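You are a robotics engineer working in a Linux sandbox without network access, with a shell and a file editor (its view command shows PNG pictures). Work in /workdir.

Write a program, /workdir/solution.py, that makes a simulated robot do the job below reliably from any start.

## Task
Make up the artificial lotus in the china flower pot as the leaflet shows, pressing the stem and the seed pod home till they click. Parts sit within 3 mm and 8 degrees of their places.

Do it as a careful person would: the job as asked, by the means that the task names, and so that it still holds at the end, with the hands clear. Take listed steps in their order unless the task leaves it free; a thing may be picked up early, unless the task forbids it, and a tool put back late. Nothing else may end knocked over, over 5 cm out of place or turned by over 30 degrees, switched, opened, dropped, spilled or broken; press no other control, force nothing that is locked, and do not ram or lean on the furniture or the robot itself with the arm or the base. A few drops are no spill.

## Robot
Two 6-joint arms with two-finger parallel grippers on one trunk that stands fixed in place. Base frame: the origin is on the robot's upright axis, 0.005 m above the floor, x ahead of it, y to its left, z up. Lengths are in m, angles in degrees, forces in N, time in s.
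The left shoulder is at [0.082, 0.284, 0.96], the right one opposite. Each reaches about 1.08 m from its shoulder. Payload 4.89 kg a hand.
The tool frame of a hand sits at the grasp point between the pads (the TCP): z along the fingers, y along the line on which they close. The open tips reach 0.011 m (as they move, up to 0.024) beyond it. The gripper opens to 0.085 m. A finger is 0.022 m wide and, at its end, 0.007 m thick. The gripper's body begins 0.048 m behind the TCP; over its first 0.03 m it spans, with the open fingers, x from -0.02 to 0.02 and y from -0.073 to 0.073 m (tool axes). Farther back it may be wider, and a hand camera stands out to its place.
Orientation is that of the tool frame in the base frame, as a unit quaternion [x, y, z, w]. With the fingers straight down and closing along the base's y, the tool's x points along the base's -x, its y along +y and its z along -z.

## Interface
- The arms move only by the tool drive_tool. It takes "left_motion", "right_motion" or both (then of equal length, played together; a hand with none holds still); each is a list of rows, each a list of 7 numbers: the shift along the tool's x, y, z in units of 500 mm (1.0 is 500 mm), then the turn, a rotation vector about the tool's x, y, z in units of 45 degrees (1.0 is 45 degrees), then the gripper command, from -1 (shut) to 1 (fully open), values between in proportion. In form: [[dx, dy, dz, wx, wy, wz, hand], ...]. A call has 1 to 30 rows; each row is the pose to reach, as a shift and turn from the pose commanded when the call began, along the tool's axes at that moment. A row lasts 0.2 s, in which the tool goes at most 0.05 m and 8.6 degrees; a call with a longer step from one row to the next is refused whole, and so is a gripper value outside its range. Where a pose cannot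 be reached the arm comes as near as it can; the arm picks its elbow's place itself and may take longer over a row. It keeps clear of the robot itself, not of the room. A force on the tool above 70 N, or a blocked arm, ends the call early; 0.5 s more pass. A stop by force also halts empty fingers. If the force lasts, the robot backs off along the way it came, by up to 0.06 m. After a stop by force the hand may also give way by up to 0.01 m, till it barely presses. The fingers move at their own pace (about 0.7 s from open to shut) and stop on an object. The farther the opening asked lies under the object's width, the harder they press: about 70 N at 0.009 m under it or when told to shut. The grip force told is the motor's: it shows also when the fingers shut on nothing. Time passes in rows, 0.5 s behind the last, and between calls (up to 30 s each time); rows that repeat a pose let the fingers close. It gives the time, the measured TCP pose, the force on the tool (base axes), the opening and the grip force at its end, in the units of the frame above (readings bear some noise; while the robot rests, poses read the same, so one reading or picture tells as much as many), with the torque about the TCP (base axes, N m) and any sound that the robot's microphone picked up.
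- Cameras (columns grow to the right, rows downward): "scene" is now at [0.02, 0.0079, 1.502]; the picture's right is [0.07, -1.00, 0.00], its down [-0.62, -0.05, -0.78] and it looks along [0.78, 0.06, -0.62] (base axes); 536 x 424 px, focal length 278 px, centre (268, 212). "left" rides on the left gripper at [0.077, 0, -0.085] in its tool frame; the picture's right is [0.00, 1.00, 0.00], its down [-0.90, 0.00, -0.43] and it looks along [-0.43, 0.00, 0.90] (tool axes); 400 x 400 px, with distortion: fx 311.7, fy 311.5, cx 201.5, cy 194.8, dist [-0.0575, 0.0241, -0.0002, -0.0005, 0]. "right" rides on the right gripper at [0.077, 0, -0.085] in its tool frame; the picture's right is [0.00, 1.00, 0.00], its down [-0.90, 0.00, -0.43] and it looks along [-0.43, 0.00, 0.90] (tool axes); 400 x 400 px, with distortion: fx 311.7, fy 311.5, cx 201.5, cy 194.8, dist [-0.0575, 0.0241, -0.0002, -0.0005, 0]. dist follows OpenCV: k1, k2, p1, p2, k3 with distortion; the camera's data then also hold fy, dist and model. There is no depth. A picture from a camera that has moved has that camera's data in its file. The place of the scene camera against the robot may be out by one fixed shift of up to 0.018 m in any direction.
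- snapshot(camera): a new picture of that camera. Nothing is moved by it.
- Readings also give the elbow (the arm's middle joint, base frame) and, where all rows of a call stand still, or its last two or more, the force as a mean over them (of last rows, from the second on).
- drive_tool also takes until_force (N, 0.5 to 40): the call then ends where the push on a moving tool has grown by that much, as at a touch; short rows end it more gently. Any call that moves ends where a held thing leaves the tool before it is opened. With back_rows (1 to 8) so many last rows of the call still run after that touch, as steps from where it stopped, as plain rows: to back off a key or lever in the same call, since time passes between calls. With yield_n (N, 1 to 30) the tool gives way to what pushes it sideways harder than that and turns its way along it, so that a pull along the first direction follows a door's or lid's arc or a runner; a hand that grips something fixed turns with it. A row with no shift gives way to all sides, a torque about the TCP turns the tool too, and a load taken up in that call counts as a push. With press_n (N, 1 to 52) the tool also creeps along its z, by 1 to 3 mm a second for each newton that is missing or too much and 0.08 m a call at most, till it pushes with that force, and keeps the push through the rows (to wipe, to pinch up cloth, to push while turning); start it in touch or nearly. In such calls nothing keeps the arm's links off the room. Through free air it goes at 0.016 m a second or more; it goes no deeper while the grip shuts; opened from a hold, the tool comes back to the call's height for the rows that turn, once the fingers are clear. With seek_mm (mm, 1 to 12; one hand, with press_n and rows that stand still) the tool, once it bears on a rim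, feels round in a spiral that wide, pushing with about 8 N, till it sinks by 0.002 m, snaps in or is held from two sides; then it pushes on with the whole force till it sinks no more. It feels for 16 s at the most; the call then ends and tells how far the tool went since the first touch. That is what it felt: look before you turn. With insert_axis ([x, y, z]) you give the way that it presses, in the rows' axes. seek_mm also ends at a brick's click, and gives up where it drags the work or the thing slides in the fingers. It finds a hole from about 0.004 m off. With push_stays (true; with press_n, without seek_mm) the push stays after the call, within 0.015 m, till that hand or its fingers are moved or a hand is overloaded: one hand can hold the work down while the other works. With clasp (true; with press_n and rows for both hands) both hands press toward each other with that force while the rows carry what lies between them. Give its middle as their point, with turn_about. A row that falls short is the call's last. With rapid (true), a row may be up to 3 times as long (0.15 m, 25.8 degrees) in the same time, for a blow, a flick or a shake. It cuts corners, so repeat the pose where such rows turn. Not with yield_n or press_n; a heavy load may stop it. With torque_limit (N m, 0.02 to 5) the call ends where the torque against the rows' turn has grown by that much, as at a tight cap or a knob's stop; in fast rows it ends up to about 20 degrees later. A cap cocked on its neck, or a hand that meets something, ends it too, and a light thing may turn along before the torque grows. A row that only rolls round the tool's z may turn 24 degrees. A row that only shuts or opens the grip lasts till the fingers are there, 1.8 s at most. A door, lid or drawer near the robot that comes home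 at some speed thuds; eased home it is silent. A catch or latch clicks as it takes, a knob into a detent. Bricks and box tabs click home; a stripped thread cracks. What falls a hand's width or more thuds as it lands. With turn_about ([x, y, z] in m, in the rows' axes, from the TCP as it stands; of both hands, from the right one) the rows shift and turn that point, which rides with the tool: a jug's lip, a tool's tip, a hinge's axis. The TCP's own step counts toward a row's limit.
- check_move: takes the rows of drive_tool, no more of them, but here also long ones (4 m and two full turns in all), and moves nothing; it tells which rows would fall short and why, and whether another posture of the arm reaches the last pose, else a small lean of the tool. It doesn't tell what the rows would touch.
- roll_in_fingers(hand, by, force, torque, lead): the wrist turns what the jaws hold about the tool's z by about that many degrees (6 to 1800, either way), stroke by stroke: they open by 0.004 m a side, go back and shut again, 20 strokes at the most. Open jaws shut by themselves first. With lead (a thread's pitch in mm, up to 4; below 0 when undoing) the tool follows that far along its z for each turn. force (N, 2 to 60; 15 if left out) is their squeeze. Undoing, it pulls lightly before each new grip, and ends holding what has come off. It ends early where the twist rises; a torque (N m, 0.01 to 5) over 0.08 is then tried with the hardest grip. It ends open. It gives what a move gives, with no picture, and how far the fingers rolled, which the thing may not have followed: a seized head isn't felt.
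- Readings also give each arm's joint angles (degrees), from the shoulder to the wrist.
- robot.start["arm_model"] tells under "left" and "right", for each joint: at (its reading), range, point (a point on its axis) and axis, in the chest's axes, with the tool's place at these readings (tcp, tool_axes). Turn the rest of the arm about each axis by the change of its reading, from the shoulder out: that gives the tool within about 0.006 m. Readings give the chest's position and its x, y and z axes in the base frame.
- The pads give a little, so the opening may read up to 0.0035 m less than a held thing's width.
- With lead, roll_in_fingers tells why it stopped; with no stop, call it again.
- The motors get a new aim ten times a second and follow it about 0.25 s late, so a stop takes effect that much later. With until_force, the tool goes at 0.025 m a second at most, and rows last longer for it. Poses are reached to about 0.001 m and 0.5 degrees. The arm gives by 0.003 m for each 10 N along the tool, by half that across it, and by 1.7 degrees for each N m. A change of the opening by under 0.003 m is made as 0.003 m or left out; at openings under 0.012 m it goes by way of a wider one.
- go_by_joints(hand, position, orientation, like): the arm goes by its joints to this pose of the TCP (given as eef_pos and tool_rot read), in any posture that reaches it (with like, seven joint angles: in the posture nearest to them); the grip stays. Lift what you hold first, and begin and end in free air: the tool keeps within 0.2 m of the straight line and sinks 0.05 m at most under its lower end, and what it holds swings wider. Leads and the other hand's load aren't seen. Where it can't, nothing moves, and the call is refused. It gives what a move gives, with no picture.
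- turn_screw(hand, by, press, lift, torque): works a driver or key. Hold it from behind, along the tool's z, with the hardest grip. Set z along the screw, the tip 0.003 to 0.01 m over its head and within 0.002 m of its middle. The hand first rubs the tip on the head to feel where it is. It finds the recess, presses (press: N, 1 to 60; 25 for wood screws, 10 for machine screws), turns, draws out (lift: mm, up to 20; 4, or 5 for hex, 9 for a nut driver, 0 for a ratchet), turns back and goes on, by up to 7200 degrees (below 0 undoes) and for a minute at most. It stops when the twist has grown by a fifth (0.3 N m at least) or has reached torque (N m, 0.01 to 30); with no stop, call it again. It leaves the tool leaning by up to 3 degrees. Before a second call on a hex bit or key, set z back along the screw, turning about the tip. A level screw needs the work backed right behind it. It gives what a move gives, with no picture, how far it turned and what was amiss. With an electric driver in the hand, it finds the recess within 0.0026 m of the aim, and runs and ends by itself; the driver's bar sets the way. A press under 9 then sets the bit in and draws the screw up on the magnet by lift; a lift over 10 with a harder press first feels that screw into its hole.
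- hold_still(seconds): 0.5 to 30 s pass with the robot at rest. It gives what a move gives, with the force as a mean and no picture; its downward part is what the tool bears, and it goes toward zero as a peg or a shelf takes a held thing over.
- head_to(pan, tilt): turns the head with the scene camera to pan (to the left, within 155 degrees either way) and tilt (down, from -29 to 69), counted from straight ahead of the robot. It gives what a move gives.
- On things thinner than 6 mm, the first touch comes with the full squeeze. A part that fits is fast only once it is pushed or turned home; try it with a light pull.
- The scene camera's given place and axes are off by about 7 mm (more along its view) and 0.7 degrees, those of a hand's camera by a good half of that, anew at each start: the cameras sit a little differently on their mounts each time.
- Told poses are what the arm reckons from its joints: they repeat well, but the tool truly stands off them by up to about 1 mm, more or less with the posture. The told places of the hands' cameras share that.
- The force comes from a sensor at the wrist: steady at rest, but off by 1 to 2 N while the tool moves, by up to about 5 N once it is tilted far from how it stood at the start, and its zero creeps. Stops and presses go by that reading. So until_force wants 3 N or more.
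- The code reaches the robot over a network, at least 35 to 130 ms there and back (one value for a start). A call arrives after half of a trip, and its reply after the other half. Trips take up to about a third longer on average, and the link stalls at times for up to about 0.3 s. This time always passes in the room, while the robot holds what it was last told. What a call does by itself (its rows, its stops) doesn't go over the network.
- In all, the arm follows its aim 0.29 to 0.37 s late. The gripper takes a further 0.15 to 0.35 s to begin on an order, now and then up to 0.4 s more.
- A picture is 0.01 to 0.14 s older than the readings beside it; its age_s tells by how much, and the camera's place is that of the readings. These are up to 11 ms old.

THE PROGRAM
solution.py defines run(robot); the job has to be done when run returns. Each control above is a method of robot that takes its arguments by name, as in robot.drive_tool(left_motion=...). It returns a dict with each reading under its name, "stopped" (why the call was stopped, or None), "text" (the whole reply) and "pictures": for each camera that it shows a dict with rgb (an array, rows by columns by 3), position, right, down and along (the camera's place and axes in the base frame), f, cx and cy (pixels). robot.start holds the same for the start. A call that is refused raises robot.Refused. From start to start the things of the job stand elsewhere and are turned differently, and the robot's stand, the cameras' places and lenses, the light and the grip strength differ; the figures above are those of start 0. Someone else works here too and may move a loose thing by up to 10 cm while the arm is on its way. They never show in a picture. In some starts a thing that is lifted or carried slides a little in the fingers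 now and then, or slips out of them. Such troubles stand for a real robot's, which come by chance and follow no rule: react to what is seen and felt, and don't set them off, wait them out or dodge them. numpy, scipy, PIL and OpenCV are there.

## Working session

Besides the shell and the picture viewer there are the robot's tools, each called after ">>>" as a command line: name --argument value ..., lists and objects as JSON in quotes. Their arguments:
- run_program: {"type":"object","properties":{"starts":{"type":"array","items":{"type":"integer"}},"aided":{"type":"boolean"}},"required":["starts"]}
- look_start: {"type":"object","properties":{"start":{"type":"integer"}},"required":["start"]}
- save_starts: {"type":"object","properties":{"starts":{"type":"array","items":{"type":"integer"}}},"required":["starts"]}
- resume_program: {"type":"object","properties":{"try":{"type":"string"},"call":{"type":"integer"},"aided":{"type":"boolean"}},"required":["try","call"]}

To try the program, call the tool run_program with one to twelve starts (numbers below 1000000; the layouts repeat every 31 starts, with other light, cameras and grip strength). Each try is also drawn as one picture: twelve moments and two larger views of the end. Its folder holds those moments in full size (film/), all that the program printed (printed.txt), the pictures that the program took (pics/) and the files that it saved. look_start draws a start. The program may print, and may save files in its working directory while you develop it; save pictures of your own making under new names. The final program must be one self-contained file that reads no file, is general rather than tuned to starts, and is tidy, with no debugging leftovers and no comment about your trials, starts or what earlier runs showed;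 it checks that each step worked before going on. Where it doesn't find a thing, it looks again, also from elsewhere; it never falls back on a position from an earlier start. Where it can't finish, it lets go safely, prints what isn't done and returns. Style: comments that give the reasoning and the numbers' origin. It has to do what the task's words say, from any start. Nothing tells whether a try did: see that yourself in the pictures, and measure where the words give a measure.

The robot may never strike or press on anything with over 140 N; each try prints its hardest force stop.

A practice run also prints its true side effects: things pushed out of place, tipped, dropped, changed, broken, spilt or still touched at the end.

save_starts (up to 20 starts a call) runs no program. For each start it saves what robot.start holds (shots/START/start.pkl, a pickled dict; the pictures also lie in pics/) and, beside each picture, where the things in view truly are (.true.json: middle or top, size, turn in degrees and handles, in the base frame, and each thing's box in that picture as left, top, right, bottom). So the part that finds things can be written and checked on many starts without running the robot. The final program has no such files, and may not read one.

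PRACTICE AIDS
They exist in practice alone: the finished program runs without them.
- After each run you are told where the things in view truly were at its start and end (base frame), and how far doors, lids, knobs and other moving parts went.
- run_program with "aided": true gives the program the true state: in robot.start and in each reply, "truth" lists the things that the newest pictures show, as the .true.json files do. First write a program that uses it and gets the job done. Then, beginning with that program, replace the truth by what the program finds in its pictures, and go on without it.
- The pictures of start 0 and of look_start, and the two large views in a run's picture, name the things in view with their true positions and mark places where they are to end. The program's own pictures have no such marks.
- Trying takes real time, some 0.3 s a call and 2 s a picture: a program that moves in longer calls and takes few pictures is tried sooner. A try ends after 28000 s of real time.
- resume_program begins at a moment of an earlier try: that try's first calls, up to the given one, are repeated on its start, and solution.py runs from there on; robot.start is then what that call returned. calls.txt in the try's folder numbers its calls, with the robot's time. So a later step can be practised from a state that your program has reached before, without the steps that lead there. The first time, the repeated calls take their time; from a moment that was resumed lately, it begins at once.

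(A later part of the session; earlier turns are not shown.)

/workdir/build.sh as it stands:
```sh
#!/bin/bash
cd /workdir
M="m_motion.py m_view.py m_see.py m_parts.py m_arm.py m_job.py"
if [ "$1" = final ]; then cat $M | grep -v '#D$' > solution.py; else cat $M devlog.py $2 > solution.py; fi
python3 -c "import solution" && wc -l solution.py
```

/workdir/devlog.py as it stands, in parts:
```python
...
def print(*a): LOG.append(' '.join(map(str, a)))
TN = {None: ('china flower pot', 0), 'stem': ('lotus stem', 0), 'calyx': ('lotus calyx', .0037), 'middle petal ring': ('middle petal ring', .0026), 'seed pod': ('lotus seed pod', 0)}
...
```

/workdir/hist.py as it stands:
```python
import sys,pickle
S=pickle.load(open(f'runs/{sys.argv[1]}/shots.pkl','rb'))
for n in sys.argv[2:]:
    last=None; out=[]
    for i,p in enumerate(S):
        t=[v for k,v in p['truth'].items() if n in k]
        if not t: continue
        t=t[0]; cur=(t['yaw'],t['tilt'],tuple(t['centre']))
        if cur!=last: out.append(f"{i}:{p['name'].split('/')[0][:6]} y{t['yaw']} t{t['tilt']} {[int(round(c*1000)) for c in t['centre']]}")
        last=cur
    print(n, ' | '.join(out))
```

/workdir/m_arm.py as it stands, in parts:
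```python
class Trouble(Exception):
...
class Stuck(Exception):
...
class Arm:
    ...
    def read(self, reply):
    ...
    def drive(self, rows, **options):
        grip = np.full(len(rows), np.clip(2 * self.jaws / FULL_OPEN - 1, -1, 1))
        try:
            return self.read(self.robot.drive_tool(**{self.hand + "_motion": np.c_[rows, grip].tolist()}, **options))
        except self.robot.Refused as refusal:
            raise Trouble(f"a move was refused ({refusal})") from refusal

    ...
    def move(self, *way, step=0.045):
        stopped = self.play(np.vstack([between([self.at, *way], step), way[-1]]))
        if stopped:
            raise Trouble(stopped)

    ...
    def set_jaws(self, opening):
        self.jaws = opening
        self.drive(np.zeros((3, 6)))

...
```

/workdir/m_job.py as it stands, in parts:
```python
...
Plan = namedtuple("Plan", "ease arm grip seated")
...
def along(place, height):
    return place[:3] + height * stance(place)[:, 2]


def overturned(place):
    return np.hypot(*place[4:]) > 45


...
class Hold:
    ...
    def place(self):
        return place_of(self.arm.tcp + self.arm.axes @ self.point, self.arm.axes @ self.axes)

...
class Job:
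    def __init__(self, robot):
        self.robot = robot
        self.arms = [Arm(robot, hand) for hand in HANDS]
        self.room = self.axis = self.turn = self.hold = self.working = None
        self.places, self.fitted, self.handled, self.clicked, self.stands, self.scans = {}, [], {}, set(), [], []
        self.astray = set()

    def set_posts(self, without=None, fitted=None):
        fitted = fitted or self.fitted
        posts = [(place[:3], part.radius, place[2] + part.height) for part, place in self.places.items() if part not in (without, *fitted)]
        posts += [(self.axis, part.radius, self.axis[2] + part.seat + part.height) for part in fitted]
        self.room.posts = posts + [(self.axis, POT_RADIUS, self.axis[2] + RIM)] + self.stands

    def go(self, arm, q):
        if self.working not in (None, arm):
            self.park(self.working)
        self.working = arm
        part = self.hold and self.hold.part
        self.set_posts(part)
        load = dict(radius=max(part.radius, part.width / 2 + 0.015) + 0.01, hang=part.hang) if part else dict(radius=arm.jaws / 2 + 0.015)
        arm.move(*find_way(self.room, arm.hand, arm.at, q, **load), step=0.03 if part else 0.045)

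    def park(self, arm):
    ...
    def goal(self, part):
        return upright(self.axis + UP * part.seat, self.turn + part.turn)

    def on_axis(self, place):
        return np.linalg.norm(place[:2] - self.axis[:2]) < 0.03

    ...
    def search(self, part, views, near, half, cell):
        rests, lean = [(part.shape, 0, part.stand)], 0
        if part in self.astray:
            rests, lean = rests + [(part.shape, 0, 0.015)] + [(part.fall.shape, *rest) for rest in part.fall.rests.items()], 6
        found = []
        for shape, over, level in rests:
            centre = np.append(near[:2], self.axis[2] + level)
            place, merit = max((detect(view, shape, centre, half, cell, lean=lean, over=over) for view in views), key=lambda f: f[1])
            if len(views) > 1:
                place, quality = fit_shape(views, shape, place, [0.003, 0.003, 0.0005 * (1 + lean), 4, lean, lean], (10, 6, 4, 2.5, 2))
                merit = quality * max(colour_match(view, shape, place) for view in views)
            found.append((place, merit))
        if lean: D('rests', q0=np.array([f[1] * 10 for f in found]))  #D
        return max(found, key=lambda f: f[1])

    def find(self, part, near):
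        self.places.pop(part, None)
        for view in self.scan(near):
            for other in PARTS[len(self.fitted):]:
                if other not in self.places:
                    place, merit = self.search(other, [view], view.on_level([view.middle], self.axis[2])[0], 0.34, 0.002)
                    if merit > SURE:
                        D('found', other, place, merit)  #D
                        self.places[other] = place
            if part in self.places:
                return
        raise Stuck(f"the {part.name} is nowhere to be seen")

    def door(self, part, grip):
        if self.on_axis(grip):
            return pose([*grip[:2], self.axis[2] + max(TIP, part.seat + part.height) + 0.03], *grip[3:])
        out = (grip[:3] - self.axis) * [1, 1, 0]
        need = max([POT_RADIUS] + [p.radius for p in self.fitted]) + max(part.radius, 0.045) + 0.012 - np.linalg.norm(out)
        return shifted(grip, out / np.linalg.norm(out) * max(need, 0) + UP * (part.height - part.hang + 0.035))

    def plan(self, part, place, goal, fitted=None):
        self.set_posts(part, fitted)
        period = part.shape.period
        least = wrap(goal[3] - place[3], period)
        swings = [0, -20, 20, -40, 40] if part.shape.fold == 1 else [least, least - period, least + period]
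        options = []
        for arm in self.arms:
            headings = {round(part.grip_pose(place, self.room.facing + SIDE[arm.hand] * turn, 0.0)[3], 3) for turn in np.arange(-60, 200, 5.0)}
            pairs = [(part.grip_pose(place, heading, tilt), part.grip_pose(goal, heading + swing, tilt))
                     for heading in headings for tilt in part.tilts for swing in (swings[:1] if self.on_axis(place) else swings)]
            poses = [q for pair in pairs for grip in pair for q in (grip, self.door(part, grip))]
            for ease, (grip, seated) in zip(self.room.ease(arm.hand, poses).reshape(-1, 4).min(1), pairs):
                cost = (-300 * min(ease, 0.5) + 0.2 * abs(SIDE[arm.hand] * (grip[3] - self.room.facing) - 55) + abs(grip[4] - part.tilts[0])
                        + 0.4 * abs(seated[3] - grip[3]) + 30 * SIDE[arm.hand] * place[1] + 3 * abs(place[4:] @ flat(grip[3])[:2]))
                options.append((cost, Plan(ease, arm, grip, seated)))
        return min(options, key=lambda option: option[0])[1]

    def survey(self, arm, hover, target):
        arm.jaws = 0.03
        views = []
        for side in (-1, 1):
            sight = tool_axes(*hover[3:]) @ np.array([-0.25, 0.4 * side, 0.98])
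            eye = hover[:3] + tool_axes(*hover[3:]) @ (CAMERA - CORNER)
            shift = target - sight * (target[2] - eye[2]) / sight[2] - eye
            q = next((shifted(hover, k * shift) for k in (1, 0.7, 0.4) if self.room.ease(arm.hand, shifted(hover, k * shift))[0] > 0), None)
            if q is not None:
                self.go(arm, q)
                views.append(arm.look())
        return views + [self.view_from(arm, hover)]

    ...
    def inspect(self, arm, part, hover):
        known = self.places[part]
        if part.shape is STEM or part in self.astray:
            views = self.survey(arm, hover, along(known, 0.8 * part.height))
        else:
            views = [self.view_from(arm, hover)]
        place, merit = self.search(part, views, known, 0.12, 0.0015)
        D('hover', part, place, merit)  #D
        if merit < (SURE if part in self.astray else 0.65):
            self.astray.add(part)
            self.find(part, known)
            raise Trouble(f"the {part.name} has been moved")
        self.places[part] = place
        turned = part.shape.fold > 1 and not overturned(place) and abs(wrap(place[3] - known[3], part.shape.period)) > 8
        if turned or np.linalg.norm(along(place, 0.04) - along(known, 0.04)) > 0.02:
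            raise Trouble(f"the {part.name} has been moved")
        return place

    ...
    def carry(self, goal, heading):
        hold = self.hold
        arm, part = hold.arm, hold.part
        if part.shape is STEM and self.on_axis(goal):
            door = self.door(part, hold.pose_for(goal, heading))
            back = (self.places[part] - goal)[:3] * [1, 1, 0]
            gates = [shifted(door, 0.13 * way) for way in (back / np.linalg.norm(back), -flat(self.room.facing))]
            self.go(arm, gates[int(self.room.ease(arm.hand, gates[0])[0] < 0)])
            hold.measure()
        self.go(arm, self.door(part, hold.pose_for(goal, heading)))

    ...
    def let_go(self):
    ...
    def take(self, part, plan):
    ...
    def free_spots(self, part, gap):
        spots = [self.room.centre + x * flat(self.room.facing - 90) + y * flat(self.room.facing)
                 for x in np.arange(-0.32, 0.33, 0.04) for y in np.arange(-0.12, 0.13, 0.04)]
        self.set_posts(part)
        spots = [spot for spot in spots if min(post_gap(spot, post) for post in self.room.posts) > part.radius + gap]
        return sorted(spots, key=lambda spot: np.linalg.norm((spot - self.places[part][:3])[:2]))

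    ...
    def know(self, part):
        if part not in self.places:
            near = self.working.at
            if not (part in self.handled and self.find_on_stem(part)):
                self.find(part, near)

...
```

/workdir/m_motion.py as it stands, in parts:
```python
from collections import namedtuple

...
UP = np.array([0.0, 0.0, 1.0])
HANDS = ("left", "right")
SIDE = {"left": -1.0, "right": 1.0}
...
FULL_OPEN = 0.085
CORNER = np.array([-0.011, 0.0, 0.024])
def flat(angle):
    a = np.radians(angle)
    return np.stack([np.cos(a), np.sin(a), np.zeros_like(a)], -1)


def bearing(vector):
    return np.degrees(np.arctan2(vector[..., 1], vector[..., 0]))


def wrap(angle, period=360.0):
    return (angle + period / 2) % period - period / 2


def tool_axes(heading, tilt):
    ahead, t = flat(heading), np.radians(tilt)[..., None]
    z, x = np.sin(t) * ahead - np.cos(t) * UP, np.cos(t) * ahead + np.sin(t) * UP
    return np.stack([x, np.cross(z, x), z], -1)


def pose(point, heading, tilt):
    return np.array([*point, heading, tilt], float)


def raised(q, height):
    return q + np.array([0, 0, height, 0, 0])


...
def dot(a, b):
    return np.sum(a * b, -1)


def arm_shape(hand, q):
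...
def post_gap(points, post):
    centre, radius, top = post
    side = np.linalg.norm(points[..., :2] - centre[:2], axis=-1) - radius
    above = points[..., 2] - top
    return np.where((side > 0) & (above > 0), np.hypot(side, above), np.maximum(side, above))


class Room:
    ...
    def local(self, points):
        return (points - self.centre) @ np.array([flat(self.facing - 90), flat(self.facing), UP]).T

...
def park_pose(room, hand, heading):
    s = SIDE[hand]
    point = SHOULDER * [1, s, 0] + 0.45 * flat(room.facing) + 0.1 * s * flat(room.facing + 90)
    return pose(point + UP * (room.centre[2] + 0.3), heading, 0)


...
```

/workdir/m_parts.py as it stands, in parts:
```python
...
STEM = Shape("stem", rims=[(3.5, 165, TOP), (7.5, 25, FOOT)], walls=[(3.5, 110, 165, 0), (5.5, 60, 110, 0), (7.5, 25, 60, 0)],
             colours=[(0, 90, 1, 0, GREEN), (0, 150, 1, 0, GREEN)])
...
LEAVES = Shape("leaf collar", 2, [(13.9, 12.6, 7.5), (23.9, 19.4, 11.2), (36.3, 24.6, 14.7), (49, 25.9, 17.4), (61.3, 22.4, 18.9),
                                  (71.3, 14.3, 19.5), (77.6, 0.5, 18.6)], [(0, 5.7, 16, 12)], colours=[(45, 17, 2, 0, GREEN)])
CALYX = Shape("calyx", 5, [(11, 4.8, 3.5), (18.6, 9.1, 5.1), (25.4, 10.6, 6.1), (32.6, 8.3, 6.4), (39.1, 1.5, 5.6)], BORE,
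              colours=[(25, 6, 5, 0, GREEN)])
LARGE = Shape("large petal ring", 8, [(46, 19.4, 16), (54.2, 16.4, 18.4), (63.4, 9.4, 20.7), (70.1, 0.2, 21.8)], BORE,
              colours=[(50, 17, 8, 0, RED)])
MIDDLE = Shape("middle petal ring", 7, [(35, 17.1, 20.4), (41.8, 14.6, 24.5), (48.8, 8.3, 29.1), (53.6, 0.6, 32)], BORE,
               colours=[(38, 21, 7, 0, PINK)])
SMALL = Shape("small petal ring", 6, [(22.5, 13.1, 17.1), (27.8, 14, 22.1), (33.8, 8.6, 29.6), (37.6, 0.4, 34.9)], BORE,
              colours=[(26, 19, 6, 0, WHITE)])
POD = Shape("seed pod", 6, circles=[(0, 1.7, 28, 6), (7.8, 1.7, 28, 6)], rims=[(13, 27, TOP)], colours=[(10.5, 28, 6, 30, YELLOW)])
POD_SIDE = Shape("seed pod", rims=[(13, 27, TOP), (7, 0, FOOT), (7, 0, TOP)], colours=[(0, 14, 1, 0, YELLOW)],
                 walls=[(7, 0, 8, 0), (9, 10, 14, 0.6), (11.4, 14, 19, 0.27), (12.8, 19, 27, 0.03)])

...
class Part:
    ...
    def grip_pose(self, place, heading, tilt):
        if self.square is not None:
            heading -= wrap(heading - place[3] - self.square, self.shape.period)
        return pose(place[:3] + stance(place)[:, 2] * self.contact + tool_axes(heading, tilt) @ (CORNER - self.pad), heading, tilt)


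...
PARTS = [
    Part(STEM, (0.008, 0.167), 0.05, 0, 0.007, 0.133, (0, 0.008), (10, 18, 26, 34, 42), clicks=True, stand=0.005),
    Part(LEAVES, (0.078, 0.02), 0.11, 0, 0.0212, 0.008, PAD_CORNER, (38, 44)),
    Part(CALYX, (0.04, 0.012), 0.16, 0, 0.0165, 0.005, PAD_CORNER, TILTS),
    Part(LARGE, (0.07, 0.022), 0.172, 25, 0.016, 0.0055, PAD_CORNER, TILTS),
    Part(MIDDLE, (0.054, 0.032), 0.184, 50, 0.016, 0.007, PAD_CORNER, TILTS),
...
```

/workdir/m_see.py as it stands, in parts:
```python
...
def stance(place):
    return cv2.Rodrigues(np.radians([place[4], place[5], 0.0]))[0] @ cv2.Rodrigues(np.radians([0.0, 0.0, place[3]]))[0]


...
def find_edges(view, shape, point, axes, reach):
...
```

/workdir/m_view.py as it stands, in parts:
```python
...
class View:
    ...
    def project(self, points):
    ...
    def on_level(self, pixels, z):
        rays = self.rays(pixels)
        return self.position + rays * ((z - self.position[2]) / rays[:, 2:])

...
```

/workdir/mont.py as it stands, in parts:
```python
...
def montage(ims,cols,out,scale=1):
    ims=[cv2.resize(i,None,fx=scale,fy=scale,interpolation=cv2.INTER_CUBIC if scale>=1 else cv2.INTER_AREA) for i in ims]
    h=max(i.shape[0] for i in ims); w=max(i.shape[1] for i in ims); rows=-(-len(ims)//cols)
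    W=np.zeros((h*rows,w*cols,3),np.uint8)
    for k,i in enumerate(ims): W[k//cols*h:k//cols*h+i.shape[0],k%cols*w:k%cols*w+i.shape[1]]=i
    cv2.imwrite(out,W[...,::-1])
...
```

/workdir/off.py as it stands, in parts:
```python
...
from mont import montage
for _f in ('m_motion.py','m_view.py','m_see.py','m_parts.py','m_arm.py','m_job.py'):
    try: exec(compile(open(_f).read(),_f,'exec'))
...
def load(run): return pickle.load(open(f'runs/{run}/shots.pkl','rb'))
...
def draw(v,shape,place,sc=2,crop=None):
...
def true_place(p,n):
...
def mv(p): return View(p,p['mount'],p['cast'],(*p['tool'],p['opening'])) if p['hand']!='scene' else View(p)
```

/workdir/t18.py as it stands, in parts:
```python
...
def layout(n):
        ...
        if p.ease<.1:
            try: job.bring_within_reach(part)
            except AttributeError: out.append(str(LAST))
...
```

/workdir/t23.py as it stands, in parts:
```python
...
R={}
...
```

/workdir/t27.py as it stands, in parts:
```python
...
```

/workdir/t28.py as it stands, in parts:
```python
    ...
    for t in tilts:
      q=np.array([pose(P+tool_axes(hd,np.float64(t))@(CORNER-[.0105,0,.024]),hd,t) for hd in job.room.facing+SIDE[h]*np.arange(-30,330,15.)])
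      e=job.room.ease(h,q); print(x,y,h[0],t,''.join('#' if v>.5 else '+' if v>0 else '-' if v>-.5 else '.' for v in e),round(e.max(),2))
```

```bash
cd /workdir && R=runs/029_start20; awk -F'[/ ]' '$1>=119 && $1<=200' $R/log.txt | grep -v 'axis by' | cut -c1-130; awk '($1>=134 && $1<=142) || ($1>=568 && $1<=579)' $R/forces.txt | cut -c1-110; grep '!! 57' $R/log.txt;  awk -F'[/ ]' '($1>=540 && $1<=580) || ($1>=630 && $1<=651)' $R/log.txt | grep -v 'axis by' | cut -c1-130
```

```text
130/49 rests    q0=[9.6 9.6 5.6]
130/49 hover leaf c [0.3 -0.8 -0.6 0.2 -0.1 -0.0] t0 q0.96 
132/50 close leaf c [0.3 -0.8 -0.7 0.1 -0.1 -0.0] t0 q1.00 
140/50 grip leaf c [0.3 -0.8 -0.7 0.1 -0.1 -0.0] t0 q0.00  o=15.60 sq=0.00 off=[0.7 0.1 10.2]
142/50 plan leaf collar    hand=left ease=0.88 turn=55.00 tilt=38.00 swing=-4.87
155/57 rests    q0=[9.9 9.9 5.6]
155/57 hover leaf c [0.3 -0.7 -0.4 0.2 0.0 -0.1] t0 q0.99 
157/58 close leaf c [0.3 -0.9 -0.6 0.1 0.0 -0.1] t0 q1.00 
164/58 grip leaf c [0.3 -0.9 -0.6 0.1 0.0 -0.1] t0 q0.00  o=15.30 sq=0.00 off=[-0.6 -0.3 10.2]
166/58 plan leaf collar    hand=left ease=0.88 turn=55.00 tilt=38.00 swing=-4.86
179/65 rests    q0=[9.7 9.7 5.3]
179/65 hover leaf c [0.2 -0.9 -0.7 0.2 -0.1 -0.0] t0 q0.97 
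181/66 close leaf c [0.4 -0.7 -0.7 0.1 -0.1 -0.0] t0 q1.00 
187/66 grip leaf c [0.4 -0.7 -0.7 0.1 -0.1 -0.0] t0 q0.00  o=20.10 sq=32.40 off=[0.0 0.2 -0.1]
190/67 scene    best=0.98 here=0.98
191/68 held leaf c [0.9 -1.0 -0.5 -0.1 0.1 -0.4] t0 q0.89 was [1.0 -0.7 -0.4 0.0 0.0 -0.4] t0
200/68 down    h=-1.39
134 pick/settle/move at=[765.8 238.3 766.4] f=[1.0 -0.5 -0.1] m=[5.0 12.0 -5.0] o=26.7 
135 pick/settle/move at=[765.9 238.3 767.5] f=[0.9 -0.1 -0.1] m=[1.0 11.0 -8.0] o=26.7 
136 pick/settle/move at=[765.8 238.6 766.5] f=[0.8 -0.3 0.4] m=[5.0 14.0 -7.0] o=26.7 
137 take/pick/feel_down at=[766.5 238.8 758.1] f=[1.1 -0.2 0.1] m=[3.0 14.0 -10.0] o=26.7 STOP
138 take/pick/feel_down at=[767.1 238.7 757.2] f=[1.1 0.2 0.0] m=[-6.0 7.0 -8.0] o=26.7 STOP
139 take/pick/feel_down at=[766.8 238.7 757.1] f=[1.5 0.7 0.3] m=[-11.0 15.0 -14.0] o=26.7 STOP
140 take/pick/grasp/set_jaws at=[766.8 238.7 757.2] f=[1.0 0.4 -0.1] m=[-6.0 14.0 -12.0] o=15.6 
141 take/pick/grasp/set_jaws at=[766.8 238.7 757.7] f=[2.3 -0.1 1.4] m=[-5.0 14.0 -9.0] o=29.7 
142 pick/grasp/move at=[766.4 238.6 797.0] f=[1.5 -0.4 -0.4] m=[0.0 16.0 -11.0] o=29.7 
568 pick/settle/move at=[923.3 14.2 773.4] f=[2.0 -1.6 0.1] m=[13.0 18.0 20.0] o=85.2 
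569 take/pick/feel_down at=[922.8 13.2 752.7] f=[2.2 -1.2 0.5] m=[7.0 24.0 19.0] o=85.2 
570 take/pick/grasp/set_jaws at=[922.8 13.1 753.0] f=[2.0 -1.6 0.4] m=[11.0 20.0 21.0] o=74.1 
571 set_out/take/move at=[922.6 13.0 809.4] f=[1.1 -1.0 -0.1] m=[7.0 9.0 10.0] o=74.1 
572 carry/go/move at=[905.7 -81.9 820.8] f=[5.0 -1.2 -0.7] m=[2.0 10.0 65.0] o=74.1 STOP
573 free_hand/rise/move at=[905.8 -81.9 820.5] f=[5.1 -0.9 -1.1] m=[5.0 7.0 64.0] o=74.1 
574 carry/go/move at=[915.7 7.0 825.7] f=[4.7 -2.0 -0.9] m=[6.0 8.0 69.0] o=74.1 
576 free_hand/lower/move at=[918.5 7.5 826.4] f=[4.4 -1.4 -0.8] m=[4.0 9.0 61.0] o=74.1 STOP
577 repeat/free_hand/let_go/set_jaws at=[918.3 7.0 825.5] f=[5.0 -1.3 -0.9] m=[5.0 7.0 66.0] o=85.2 
578 let_go/rise/move at=[918.3 6.9 825.5] f=[4.9 -1.2 -0.6] m=[2.0 11.0 64.0] o=85.2 
579 survey/go/move at=[857.3 -16.1 808.7] f=[1.8 -1.0 0.1] m=[6.0 16.0 17.0] o=30.3 
  !! 572 stopped in row 17 (right hand): the arm was blocked; the commanded pose is now the measured one
  !! 576 stopped in row 4 (right hand): the arm was blocked (forearm on something outside); the commanded pose is now the measured one
541/172 rests    q0=[4.2 2.8 2.2]
544/173 rests    q0=[2.1 3.6 2.8]
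546/174 rests    q0=[3.2 3.7 2.1]
549/175 rests    q0=[3.3 3.5 3.2]
551/176 rests    q0=[2.9 2.9 1.6]
553/177 rests    q0=[2.8 2.6 4.3]
556/178 rests    q0=[5.1 2.6 2.5]
556/178 found small  [-6.0 -4.9 24.4 -9.2 -20.0 21.1] t38 q0.51 
556/178 relocate small petal ring    hand=right ease=0.64 to=[200.0 80.0 0.0]
562/181 rests    q0=[5.8 5.8 1.7]
562/181 hover small  [-6.8 -8.3 33.5 -6.7 -28.3 26.5] t38 q0.58 
564/182 close small  [-6.8 -8.5 33.2 -6.6 -28.3 26.5] t38 q0.80 
570/182 grip small  [-6.8 -8.5 33.2 -6.6 -28.3 26.5] t38 q0.00  o=74.10 sq=24.20 off=[-0.4 -0.7 -0.2]
575/183 held small  [-0.1 0.3 4.5 0.4 3.8 3.7] t5 q0.77 was [1.3 -2.2 5.8 0.2 3.2 3.8] t5
630/202 leaves leaf c [-0.3 -1.6 0.8 -0.9 0.0 0.0] t0 q0.58  off=-0.17 tilt=65.00
630/202 plan seed pod    hand=left ease=0.60 turn=115.00 tilt=12.00 swing=0.13
640/207 hover seed p [-6.3 -6.0 8.7 10.0 0.0 0.0] t73 q0.20 
642/208 rests    q0=[1.5 2.0 6.4 5.3 4.9]
642/208 found seed p [13.3 4.2 18.7 7.8 18.9 -65.9] t73 q0.64 
642/208 turn over seed pod    hand=left ease=0.50 grip=[-159.7 -28.0] down=[-159.7 40.5] to=[-16.2 -7.5 0.9]
648/211 rests    q0=[1.4 0.4 4.6 3.0 2.5]
648/211 hover seed p [13.6 3.8 16.1 9.6 22.5 -72.2] t73 q0.46 
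650/212 rests    q0=[1.4 1.8 6.8 5.3 4.8]
650/212 found seed p [13.5 4.4 18.4 7.7 18.4 -65.9] t73 q0.68 
650/212 turn over seed pod    hand=left ease=0.50 grip=[-159.7 -28.0] down=[-159.7 40.4] to=[-16.2 -7.5 0.9]
```

```bash
cd /workdir && sed -i 's/(7, 0, FOOT), (7, 0, TOP)\]/(7, 0, FOOT)]/' m_parts.py && cat >> t27.py <<'E'
    if len(sys.argv)>2: montage([draw(v,part.fall.shape if overturned(pl) else part.shape,pl,2.5,50) for v in V],3,'v/a.png')
E
python3 t27.py "[('027_start23',[182,183],6),('027_start23',[184],6),('027_start23',[186],6),('027_start20',[67],6),('029_start20',[207],6),('029_start20',[208,209,210],6)]" 1
```

```text
[2.19 1.74 3.77 6.62 4.05] start23 [182, 183] seed  t 130 q0.66 lean 125 D0.20 [0.51 1.23 0.95] 2s
[2.77 2.76 4.98 8.23 5.93] start23 [184] seed  t 130 q0.82 lean 124 D0.41 [0.11 1.94 1.53] 1s
[0.55 0.63 1.62 2.8  2.22] start23 [186] seed  t 130 q0.28 lean 128 D0.49 [306.02  -1.66   1.43] 1s
[2.85 2.13 9.31 8.37 2.96] start20 [67] seed  t 73 q0.93 lean 69 D0.38 [-0.03 -0.2   2.71] 1s
[1.66 1.84 8.6  6.08 5.94] start20 [207] seed  t 73 q0.86 lean 68 D0.39 [0.75 0.31 2.87] 1s
[1.5  1.3  6.65 4.12 2.05] start20 [208, 209, 210] seed  t 73 q0.66 lean 70 D0.24 [0.25 0.04 0.43] 3s
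```

View /workdir/v/a.png

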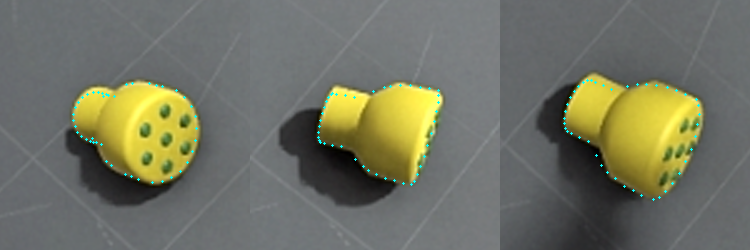

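```bash
cd /workdir && cat > t29.py <<'E'
from off import *
import off
off.D=lambda *a,**k: 0
class J(Job):
    def __init__(s): pass
R={}
for r,idx in [('027_start23',[174,178,182,183]),('029_start20',[208,209,210])]:
    S=load(r); p=S[idx[0]]; part=PARTS[6]; j=J(); j.astray={part}; j.axis=true_place(p,'china flower pot')[:3]; V=[mv(S[i]) for i in idx]
    pl,q=j.search(part,V,np.array(p['truth']['lotus seed pod']['centre']),.05,.0015); ax=stance(pl); print(q,np.hypot(*pl[4:]))
    for v in V:
        own,px,n,_=find_edges(v,POD_SIDE,pl[:3],ax,4); m=v.project(pl[:3]+own@ax.T); c=v.project(along(pl,.014))
        d=dot(px-m,n)*np.sign(dot(m-c,n))*np.linalg.norm(v.position-pl[:3])/v.focal[0]*1000
        for o,x in zip(own,d): R.setdefault(round(o[2]*1000,1),[]).append(x)
print({k:round(np.median(v),2) for k,v in sorted(R.items())})
E
python3 t29.py | sed 's/np.float64//g'
```

```text
0.6525994273643559 125.83564544729079
0.6635029978413516 69.50095090380827
{(0.0): (0.15), (1.0): (0.81), (3.5): (1.78), (6.0): (0.92), (11.0): (-0.45), (13.5): (-0.37), (15.0): (0.51), (17.5): (0.74), (20.0): (0.23), (22.5): (0.08), (25.0): (-0.11), (27.0): (0.15)}
```

```bash
cd /workdir && sed -i 's/(7, 0, FOOT)\]/(7.5, 0, FOOT)]/; s/walls=\[(7, 0, 8, 0), (9, 10, 14, 0.6)/walls=[(7.5, 0, 8, 0), (8.6, 10, 14, 0.7)/' m_parts.py && python3 t29.py | sed 's/np.float64//g' && python3 - <<'E'
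s=open('m_job.py').read()
old=s[s.index("    def plan(self"):s.index("    def survey(")]
new='''    def plan(self, part, place, goal, fitted=None):
        self.set_posts(part, fitted)
        period = part.shape.period
        least = wrap(goal[3] - place[3], period)
        swings = [0, -20, 20, -40, 40] if part.shape.fold == 1 else [least, least - period, least + period]
        liked = (55, 100, 15, 140)[self.misses[part] % 4]
        neighbours = [(p[:3], other.radius, p[2] + other.height) for other, p in self.places.items() if other is not part]
        options = []
        for arm in self.arms:
            headings = {round(part.grip_pose(place, self.room.facing + SIDE[arm.hand] * turn, 0.0)[3], 3) for turn in np.arange(-60, 200, 5.0)}
            pairs = [(part.grip_pose(place, heading, tilt - 0.5 * ahead), part.grip_pose(goal, heading + swing, tilt + 0.5 * ahead))
                     for heading in headings for ahead in [place[4:] @ flat(heading + 90)[:2]]
                     for tilt in part.tilts for swing in (swings[:1] if self.on_axis(place) else swings)]
            poses = [q for pair in pairs for grip in pair for q in (grip, self.door(part, grip))]
            ease = self.room.ease(arm.hand, poses).reshape(-1, 4).min(1)
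            grips, seats = np.swapaxes(pairs, 0, 1)
            fingers = grips[:, :3] + np.array([tool_axes(*grips.T[3:]) @ [0.011, side * (part.width / 2 + 0.007), -back]
                                               for side in (-1, 1) for back in (0.01, 0.03)])
            crowding = sum(np.maximum(0.016 - post_gap(fingers, post), 0).max(0) for post in neighbours)
            cost = (-300 * np.minimum(ease, 0.5) + 0.2 * abs(SIDE[arm.hand] * (grips[:, 3] - self.room.facing) - liked)
                    + abs(seats[:, 4] - part.tilts[0]) + 0.4 * abs(seats - grips)[:, 3] + 30 * SIDE[arm.hand] * place[1]
                    + 3 * abs(flat(grips[:, 3])[:, :2] @ place[4:]) + 5000 * crowding)
            best = cost.argmin()
            options.append((cost[best], Plan(ease[best], arm, grips[best], seats[best])))
        return min(options, key=lambda option: option[0])[1]

'''
s=s.replace(old,new)
s=s.replace("        self.astray = set()\n","        self.astray, self.misses = set(), Counter()\n")
s=s.replace("""            self.astray.add(part)
            raise Trouble(f"the jaws missed""","""            self.astray.add(part)
            self.misses[part] += 1
            raise Trouble(f"the jaws missed""")
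s=s.replace("""        self.set_posts(part)
        load = dict(""","""        self.set_posts(part)
        if self.room.ease(arm.hand, q)[0] < -0.5:
            raise Trouble(f"there is no room for the {arm.hand} arm")
        load = dict(""")
open('m_job.py','w').write(s)
s=open('m_motion.py').read()
s=s.replace("import namedtuple","import Counter, namedtuple")
open('m_motion.py','w').write(s)
E
sed -i 's/bring_within_reach/set_out/' t18.py; python3 t23.py; python3 - <<'E'
from off import *
S=load('029_start20'); p=S[182]; O=true_place(p,'china flower pot'); room=Room(O[:3]+.02*flat(O[3]+90),O[3]+90)
tcp,ax=p['tool']; q=pose(tcp+ax@CORNER,bearing(ax[:,1])+90,np.degrees(np.arctan2(ax[2,0],-ax[2,2]))); print(q,room.ease('right',q))
_,_,_,b,r=arm_shape('right',q[None]); print((room.local(b[0])[12:17]*100).round())
E
```

```text
0.7010385817293978 126.96033660844591
0.7559189874155278 70.73471878998532
{(0.0): (0.13), (1.0): (0.69), (3.5): (0.73), (6.0): (0.72), (11.0): (-0.46), (13.5): (-0.04), (15.0): (0.6), (17.5): (0.77), (20.0): (0.21), (22.5): (0.08), (25.0): (-0.1), (27.0): (0.11)}
stem ymin [-3. -2. -2. -2. -2. -2. -2. -2.] ease [0.56 0.85 0.95 0.96] len 25.0 25.0 gap [3.99 4.   4.19]
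leaf collar ymin [-8. -8. -8. -8. -8. -8. -8. -8.] ease [0.5  0.51 0.52 0.53] len 38.0 38.0 gap [2.23 2.23 2.23]
calyx ymin [-2. -2. -2. -2. -2. -2. -2. -2.] ease [0.61 0.97 1.29 1.43] len 36.0 36.0 gap [2.53 2.53 2.53]
large petal ring ymin [-4. -2. -2. -2. -2. -2. -2. -2.] ease [0.51 0.54 0.58 0.58] len 42.0 46.0 gap [2.48 2.48 2.48]
middle petal ring ymin [-8. -8. -8. -8. -8. -8. -8. -8.] ease [0.58 0.58 0.61 0.64] len 34.0 35.0 gap [2.33 2.33 2.33]
small petal ring ymin [-2. -2. -2. -2. -2. -2. -2. -2.] ease [0.1  0.3  0.37 0.43] len 36.0 45.0 gap [0.32 0.54 0.9 ]
seed pod ymin [-8. -8. -8. -8. -8. -8. -8. -8.] ease [0.52 0.53 0.6  0.61] len 36.0 36.0 gap [2.27 2.27 2.27]
[ 0.92  0.01  0.83 52.54 76.7 ] [-1.38]
[[ 31. -10.   3.]
 [ 35.  -8.   6.]
 [ 39.  -7.   6.]
 [ 44.  -7.   6.]
 [ 44. -10.  10.]]
```

```bash
cd /workdir && cat > ex11.py <<'E'
# overturn parts on purpose before the work, then only set them out again
def _prep(s, part):
    if part.shape in WHICH and part not in DONE:
        DONE.add(part)
        plan = s.plan(part, s.places[part], s.goal(part)); arm = plan.arm
        s.take(part, plan)
        spots = [p for p in s.free_spots(part, .05) if abs(s.room.local(p)[1]) < .06]; spot = spots[0]
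        if part.shape is POD:
            s.go(arm, pose(spot + UP * .03, arm.at[3], 55)); s.let_go()
        elif part.shape is STEM:
            spot = s.room.centre - .3 * flat(s.room.facing - 90) + .03 * flat(s.room.facing)
            s.go(arm, pose(spot + UP * .12, s.room.facing - 95, arm.at[4] - 8)); s.let_go()
        else:
            Q = np.array([pose(p + UP * (.045 + part.radius), s.room.facing + SIDE[arm.hand] * t, 80) for p in spots for t in np.arange(60, 180, 5.)])
            q = Q[np.minimum(s.room.ease(arm.hand, Q), .6).argmax()]; s.go(arm, q)
            sg = -np.sign(SPY.last[arm.hand + '_joint angles'][6])
            arm.drive(np.array([[0, 0, 0, 0, 0, sg * k * 17.5 / 45] for k in range(1, 11)]))
            arm.set_jaws(min(part.width + .012, FULL_OPEN)); s.hold = None; del s.places[part]
            arm.drive(np.array([[0, 0, -k * .008, 0, 0, 0] for k in range(1, 11)]))
            arm.drive(np.array([[0, 0, 0, 0, 0, -sg * k * 17.5 / 45] for k in range(1, 11)])); arm.move(raised(arm.at, .05))
        s.know(part); NOTE.append(f"{part.name[:5]} t{TRUTH[TN.get(part.name, (part.name,))[0]]['tilt']}")
    r = _prep0(s, part)
    if not r and part in DONE: NOTE.append(f"-> t{TRUTH[TN.get(part.name, (part.name,))[0]]['tilt']}")
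    return r
_prep0 = Job.prepare; Job.prepare = _prep; DONE = set()
WHICH = (STEM, POD, CALYX, LARGE, SMALL, MIDDLE, LEAVES)
_adv = Job.advance
def _a(s, part):
    if part.shape is not STEM: raise Stuck('test over')
    return _adv(s, part)
Job.advance = _a
E
cat > t30.py <<'E'
from t18 import *
print(min(layout(n).room.ease(h,park_pose(layout(n).room,h,layout(n).room.facing+70*SIDE[h]))[0] for n in range(31) for h in HANDS))
E
python3 t30.py; ./build.sh dev ex11.py
```

```text
2.936759449135112
1407 solution.py
```

>>> run_program --starts '[31]' --aided true

```text
start 31: the program ran to its end; ended at 94 s after 61 calls; force stops 0; side effects: lotus stem is still touched; picture: runs/030_start31/film.png
truly, at the start (base frame, m): china flower pot middle [0.729, 0.148, 0.777], turned -81.0 degrees; leaf collar middle [0.634, 0.407, 0.749], turned -73.0 degrees; lotus calyx middle [0.817, 0.269, 0.745], turned -81.0 degrees; large petal ring middle [0.832, -0.099, 0.75], turned -81.0 degrees; middle petal ring middle [0.698, -0.011, 0.755], turned -81.0 degrees; small petal ring middle [0.854, 0.056, 0.756], turned -81.0 degrees; lotus stem middle [0.785, 0.379, 0.828], turned -81.0 degrees; lotus seed pod middle [0.65, 0.268, 0.753], turned -81.0 degrees
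truly, at the end (base frame, m): china flower pot middle [0.729, 0.148, 0.777], turned -81.0 degrees; leaf collar middle [0.634, 0.407, 0.749], turned -73.0 degrees; lotus calyx middle [0.817, 0.269, 0.745], turned -81.0 degrees; large petal ring middle [0.832, -0.099, 0.75], turned -81.0 degrees; middle petal ring middle [0.698, -0.011, 0.755], turned -81.0 degrees; small petal ring middle [0.854, 0.056, 0.756], turned -81.0 degrees; lotus stem middle [0.786, 0.379, 0.914], turned -81.0 degrees; lotus seed pod middle [0.65, 0.268, 0.753], turned -81.0 degrees; dark grey work board middle [0.749, 0.151, 0.75], turned -81.0 degrees; lotus leaflet middle [1.028, 0.216, 0.863], turned -79.0 degrees; teal pyjama shorts middle [0.81, 0.256, 0.631], its own corners (two of the hem, then the upper outer ends) [[0.519, 0.524, 0.634], [0.634, -0.1, 0.634], [1.084, 0.104, 0.634], [1.012, 0.491, 0.639]], the middle of its top edge [1.048, 0.3, 0.63], 100% lying open; pressing board middle [0.812, 0.256, 0.625], turned -80.0 degrees
END stem:241.9/0 leaf :297.0/8 calyx:220.9/0 large:318.1/20 middl:243.5/1 small:250.0/-15 seed :252.8/0 NOTES ["CRASH IndexError('list index out of range')"]
```

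```bash
cd /workdir && python3 - <<'E'
s=open('ex11.py').read()
s=s.replace("s.free_spots(part, .05) if abs(s.room.local(p)[1]) < .06]; spot = spots[0]","s.free_spots(part, .02) if abs(s.room.local(p)[1]) < .06] or [s.places[part][:3]]; spot = spots[0]")
s=s[:s.index("    r = _prep0(s, part)")]+"""    return _prep0(s, part)
_prep0 = Job.advance; Job.advance = _prep; DONE = set()
WHICH = (STEM, POD, CALYX, LARGE, SMALL, MIDDLE, LEAVES)
"""
open('ex11.py','w').write(s)
E
./build.sh dev ex11.py
```

```text
1400 solution.py
```

>>> run_program --starts '[31]' --aided true

```text
start 31: the program ran to its end; ended at 1083 s after 687 calls; force stops 0; side effects: none; picture: runs/031_start31/film.png
truly, at the start (base frame, m): china flower pot middle [0.729, 0.148, 0.777], turned -81.0 degrees; leaf collar middle [0.634, 0.407, 0.749], turned -73.0 degrees; lotus calyx middle [0.817, 0.269, 0.745], turned -81.0 degrees; large petal ring middle [0.832, -0.099, 0.75], turned -81.0 degrees; middle petal ring middle [0.698, -0.011, 0.755], turned -81.0 degrees; small petal ring middle [0.854, 0.056, 0.756], turned -81.0 degrees; lotus stem middle [0.785, 0.379, 0.828], turned -81.0 degrees; lotus seed pod middle [0.65, 0.268, 0.753], turned -81.0 degrees
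truly, at the end (base frame, m): china flower pot middle [0.729, 0.148, 0.777], turned -81.0 degrees; leaf collar middle [0.634, 0.407, 0.749], turned -73.0 degrees; lotus calyx middle [0.817, 0.269, 0.745], turned -81.0 degrees; large petal ring middle [0.833, -0.099, 0.75], turned -81.0 degrees; middle petal ring middle [0.698, -0.011, 0.755], turned -81.0 degrees; small petal ring middle [0.854, 0.056, 0.756], turned -81.0 degrees; lotus stem middle [0.729, 0.149, 0.874], turned -139.0 degrees; lotus seed pod middle [0.65, 0.268, 0.753], turned -81.0 degrees
END stem:1.4/-58 leaf :297.0/8 calyx:220.9/0 large:318.4/20 middl:243.5/1 small:250.0/-15 seed :252.8/0 NOTES ['stem t92', '157 the stem will not go in', '264 the stem will not go in', '283 the stem has been moved', '376 the stem will not go in', '484 the stem will not go in', '522 the stem met no seat', '630 the stem will not go in', '678 the stem has been moved', '686 the stem has been moved', '686 the stem could not be fitted']
```

```bash
cd /workdir; R=runs/031_start31; awk -F'[/ ]' '($1>=66 && $1<=100) || ($1>=500 && $1<=524) || $1>=645' $R/log.txt | grep -v 'axis by' | cut -c1-150; python3 hist.py 031_start31 stem | cut -c1-900
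```

```text
70/27 CHECK stem [-5.7 -217.2 59.2 0.0 0.0 0.0] t92 q0.13  off=[0.8 2.4 2.3] turn=-0.00
72/28 rests    q0=[3.6 3.5 8.1]
72/28 found stem [-2.4 79.6 15.2 0.0 93.9 3.7] t92 q0.81 
72/28 turn over stem    hand=left ease=0.50 grip=[-91.3 -4.0] down=[-101.3 89.9] to=[0.4 -2.1 16.4]
76/30 rests    q0=[0.5 0.3 7.7]
76/30 hover stem [-2.2 82.4 17.2 0.0 92.2 2.9] t92 q0.77 
82/30 grip stem [-2.2 82.4 17.2 0.0 92.2 2.9] t92 q0.00  o=6.80 sq=41.60 off=[-0.5 0.2 -0.6]
85/31 held stem [-4.6 -24.8 5.2 0.0 -10.2 1.8] t0 q0.74 was [-0.8 -0.4 1.6 0.0 -0.3 0.2] t0
89/31 down    h=24.79
96/31 down    h=24.59
100/31 down    h=24.64
Trying again: the stem will not go in.
Trying again: the stem will not go in.
Trying again: the stem has been moved.
Trying again: the stem will not go in.
Trying again: the stem will not go in.
501/59 CHECK stem [-2.7 -221.5 58.1 0.0 0.0 0.0] t92 q0.13  off=[0.8 2.1 1.3] turn=4.81
503/60 rests    q0=[3.6 3.3 8.7]
503/60 found stem [-4.6 82.9 15.7 0.0 90.8 4.0] t92 q0.87 
503/60 turn over stem    hand=left ease=0.50 grip=[-91.3 -4.0] down=[-101.3 86.8] to=[0.3 -2.1 16.4]
507/62 rests    q0=[1.0 1.1 7.6]
507/62 hover stem [-4.3 81.5 17.1 0.0 92.2 4.3] t92 q0.76 
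513/62 grip stem [-4.3 81.5 17.1 0.0 92.2 4.3] t92 q0.00  o=6.80 sq=41.40 off=[-0.8 -0.3 -0.6]
516/63 held stem [4.7 26.9 -10.1 0.0 0.4 0.2] t32 q0.42 was [4.7 26.9 -10.1 0.0 0.4 0.2] t32
Trying again: the stem met no seat.
Trying again: the stem will not go in.
647/76 rests    q0=[1.4 2.9 7.5]
647/76 hover stem [-3.6 82.1 17.4 0.0 92.2 4.0] t92 q0.75 
653/76 grip stem [-3.6 82.1 17.4 0.0 92.2 4.0] t92 q0.00  o=6.80 sq=41.20 off=[-0.1 0.3 -0.7]
656/77 held stem [-3.8 -12.4 1.5 0.0 -7.1 1.4] t7 q0.87 was [0.3 5.1 3.0 0.0 0.0 -0.5] t7
662/77 down    h=0.92
670/80 CHECK stem [1.0 -0.1 -0.2 0.0 0.0 0.0] t0 q0.78  off=[0.5 0.5 0.9] turn=-10.98
670/80 plan stem    hand=left ease=1.91 turn=55.00 tilt=10.00 swing=0.00
676/83 rests    q0=[2.5 3.0 1.9]
676/83 hover stem [-12.2 14.5 -15.3 0.0 3.5 3.0] t0 q0.30 
678/84 rests    q0=[5.8 3.4 1.3]
678/84 found stem [27.9 -19.4 -43.8 0.0 -3.7 -4.6] t0 q0.58 
Trying again: the stem has been moved.
678/84 plan stem    hand=left ease=1.53 turn=50.00 tilt=12.97 swing=0.00
684/87 rests    q0=[2.8 3.1 1.8]
684/87 hover stem [-13.3 13.6 -15.1 0.0 3.3 3.0] t0 q0.31 
686/88 rests    q0=[5.0 5.1 1.2]
686/88 found stem [27.9 -19.7 -34.3 0.0 -4.4 -5.8] t0 q0.51 
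Trying again: the stem has been moved.
Stopped: the stem could not be fitted. Not fitted: stem, leaf collar, calyx, large petal ring, middle petal ring, small petal ring, seed pod.
END stem:1.4/-58 leaf :297.0/8 calyx:220.9/0 large:318.4/20 middl:243.5/1 small:250.0/-15 seed :252.8/0
stem 0:view_f y-81.0 t0 [785, 379, 828] | 24:survey y179.0 t92 [736, 368, 746] | 30:measur y-135.0 t0 [601, 129, 955] | 31:survey y179.0 t92 [735, 369, 746] | 37:measur y-135.0 t0 [602, 128, 953] | 38:survey y179.0 t92 [735, 371, 746] | 47:measur y-135.0 t0 [602, 128, 954] | 48:survey y179.0 t92 [734, 372, 746] | 55:measur y-141.0 t16 [599, 113, 955] | 56:survey y179.0 t92 [733, 372, 746] | 62:measur y-143.0 t32 [597, 102, 958] | 63:survey y179.0 t92 [731, 374, 746] | 69:measur y-135.0 t1 [602, 128, 955] | 70:survey y179.0 t92 [731, 374, 746] | 76:measur y-136.0 t7 [600, 123, 953] | 77:survey y-139.0 t0 [729, 149, 874]
```

```bash
cd /workdir
python3 - <<'E'
s=open('m_job.py').read()
s=s.replace("rests, lean = [(part.shape, 0, part.stand)], 0","rests, lean = [(part.shape, 0, near[2] - self.axis[2])], 0")
s=s.replace("view.on_level([view.middle], self.axis[2])[0], 0.34","view.on_level([view.middle], self.axis[2] + other.stand)[0], 0.34")
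s=s.replace("""        if part.shape is STEM and self.on_axis(goal):
            door =""","""        if part.shape is STEM and self.on_axis(goal) and not overturned(self.places[part]):
            door =""")
open('m_job.py','w').write(s)
E
./build.sh dev ex11.py
```

```text
1400 solution.py
```

>>> run_program --starts '[31]' --aided true

```text
start 31: the program ran to its end; ended at 1148 s after 703 calls; force stops 0; side effects: none; picture: runs/032_start31/film.png
truly, at the start (base frame, m): china flower pot middle [0.729, 0.148, 0.777], turned -81.0 degrees; leaf collar middle [0.634, 0.407, 0.749], turned -73.0 degrees; lotus calyx middle [0.817, 0.269, 0.745], turned -81.0 degrees; large petal ring middle [0.832, -0.099, 0.75], turned -81.0 degrees; middle petal ring middle [0.698, -0.011, 0.755], turned -81.0 degrees; small petal ring middle [0.854, 0.056, 0.756], turned -81.0 degrees; lotus stem middle [0.785, 0.379, 0.828], turned -81.0 degrees; lotus seed pod middle [0.65, 0.268, 0.753], turned -81.0 degrees
truly, at the end (base frame, m): china flower pot middle [0.729, 0.148, 0.777], turned -81.0 degrees; leaf collar middle [0.729, 0.149, 0.859], turned 98.0 degrees; large petal ring middle [0.729, 0.148, 0.922], turned 169.0 degrees; middle petal ring middle [0.73, 0.145, 0.939], turned -82.0 degrees; small petal ring middle [0.73, 0.148, 0.952], turned 173.0 degrees; lotus stem middle [0.729, 0.148, 0.873], turned 168.0 degrees; lotus seed pod middle [0.729, 0.148, 0.962], turned -82.0 degrees
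END stem:0.0/-111 leaf :1.0/-1 calyx:0.7/-2 large:0.0/0 middl:0.8/0 small:1.0/-1 seed :1.0/-1 NOTES ['stem t92', 'moved leaf collar 0.013 @40', 'leaf  t0', 'moved lotus calyx 0.164 @58', 'calyx t0', 'large t14', '377 the middle petal ring has been moved', 'small t38', '514 the small petal ring has been moved', '522 the small petal ring has been moved', 'moved lotus seed pod 0.041 @174', 'seed  t73', '615 the seed pod has been moved', 'moved lotus seed pod 0.087 @184']
```

```bash
cd /workdir && python3 - <<'E'
s=open('ex11.py').read()
s=s.replace("""        DONE.add(part)
        plan = s.plan(part, s.places[part], s.goal(part)); arm = plan.arm
        s.take(part, plan)
""","""        keep = part.tilts
        if not part.clicks: part.tilts = (52, 46) if part.shape is MIDDLE else (58, 52)
        plan = s.plan(part, s.places[part], s.places[part]); arm = plan.arm; part.tilts = keep
        s.take(part, plan); DONE.add(part)
        s.handled[part] = arm, s.plan(part, s.places[part], s.goal(part)).seated
""")
s=s.replace("* t, 80)","* t, 96)").replace("UP * (.045 + part.radius)","UP * .115")
s=s.replace("WHICH = (STEM, POD, CALYX,","WHICH = (POD, CALYX,")
open('ex11.py','w').write(s)
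E
./build.sh dev ex11.py
```

```text
1402 solution.py
```

>>> run_program --starts '[36]' --aided true

```text
start 36: the program ran to its end; ended at 672 s after 441 calls; force stops 0; side effects: none; picture: runs/033_start36/film.png
truly, at the start (base frame, m): china flower pot middle [0.758, 0.113, 0.777], turned -83.0 degrees; leaf collar middle [0.672, 0.375, 0.75], turned -75.0 degrees; lotus calyx middle [0.85, 0.231, 0.746], turned -83.0 degrees; large petal ring middle [0.854, -0.138, 0.751], turned -83.0 degrees; middle petal ring middle [0.722, -0.045, 0.756], turned -83.0 degrees; small petal ring middle [0.88, 0.017, 0.757], turned -83.0 degrees; lotus stem middle [0.822, 0.342, 0.828], turned -83.0 degrees; lotus seed pod middle [0.683, 0.235, 0.754], turned -83.0 degrees
truly, at the end (base frame, m): china flower pot middle [0.758, 0.112, 0.777], turned -83.0 degrees; leaf collar middle [0.758, 0.113, 0.86], turned -84.0 degrees; lotus calyx middle [0.76, 0.115, 0.906], turned 61.0 degrees; large petal ring middle [0.759, 0.112, 0.923], turned 168.0 degrees; middle petal ring middle [0.758, -0.083, 0.756], turned -130.0 degrees; small petal ring middle [0.881, 0.017, 0.757], turned -83.0 degrees; lotus stem middle [0.758, 0.112, 0.873], turned -84.0 degrees; lotus seed pod middle [0.683, 0.235, 0.754], turned -83.0 degrees; dark grey work board middle [0.778, 0.115, 0.75], turned -83.0 degrees; lotus leaflet middle [1.052, 0.096, 0.864], turned -84.0 degrees
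END stem:0.0/-1 leaf :1.0/-1 calyx:0.3/0 large:1.0/1 middl:262.8/-8 small:250.1/-15 seed :253.0/0 NOTES ['99 the arm was blocked; the commanded pose ', 'heard: thud', '236 the arm was blocked; the commanded pose ', '237 the arm was blocked (forearm on somethin', 'moved lotus calyx 0.080 @69', 'moved large petal ring 0.101 @89', 'large t6', '399 the middle petal ring has been moved', '423 a move was refused (row 1 steps farther ', '424 a move was refused (row 1 steps farther ', '425 a move was refused (row 1 steps farther ', '426 a move was refused (row 1 steps farther ', '427 a move was refused (row 1 steps farther ', '428 a move was refused (row 1 steps farther ', '429 a move was refused (row 1 steps farther ', '430 a move was refused (row 1 steps farther ', '431 a move was refused (row 1 steps farther ', '431 the middle petal ring could not be fitte', '432 a move was refused (row 1 steps farther ', '433 a move was refused (row 1 steps farther ', '434 a move was refused (row 1 steps farther ', '435 a move was refused (row 1 steps farther ', '436 a move was refused (row 1 steps farther ', '437 a move was refused (row 1 steps farther ', '438 a move was refused (row 1 steps farther ', '439 a move was refused (row 1 steps farther ', '440 a move was refused (row 1 steps farther ', '441 a move was refused (row 1 steps farther ']
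```

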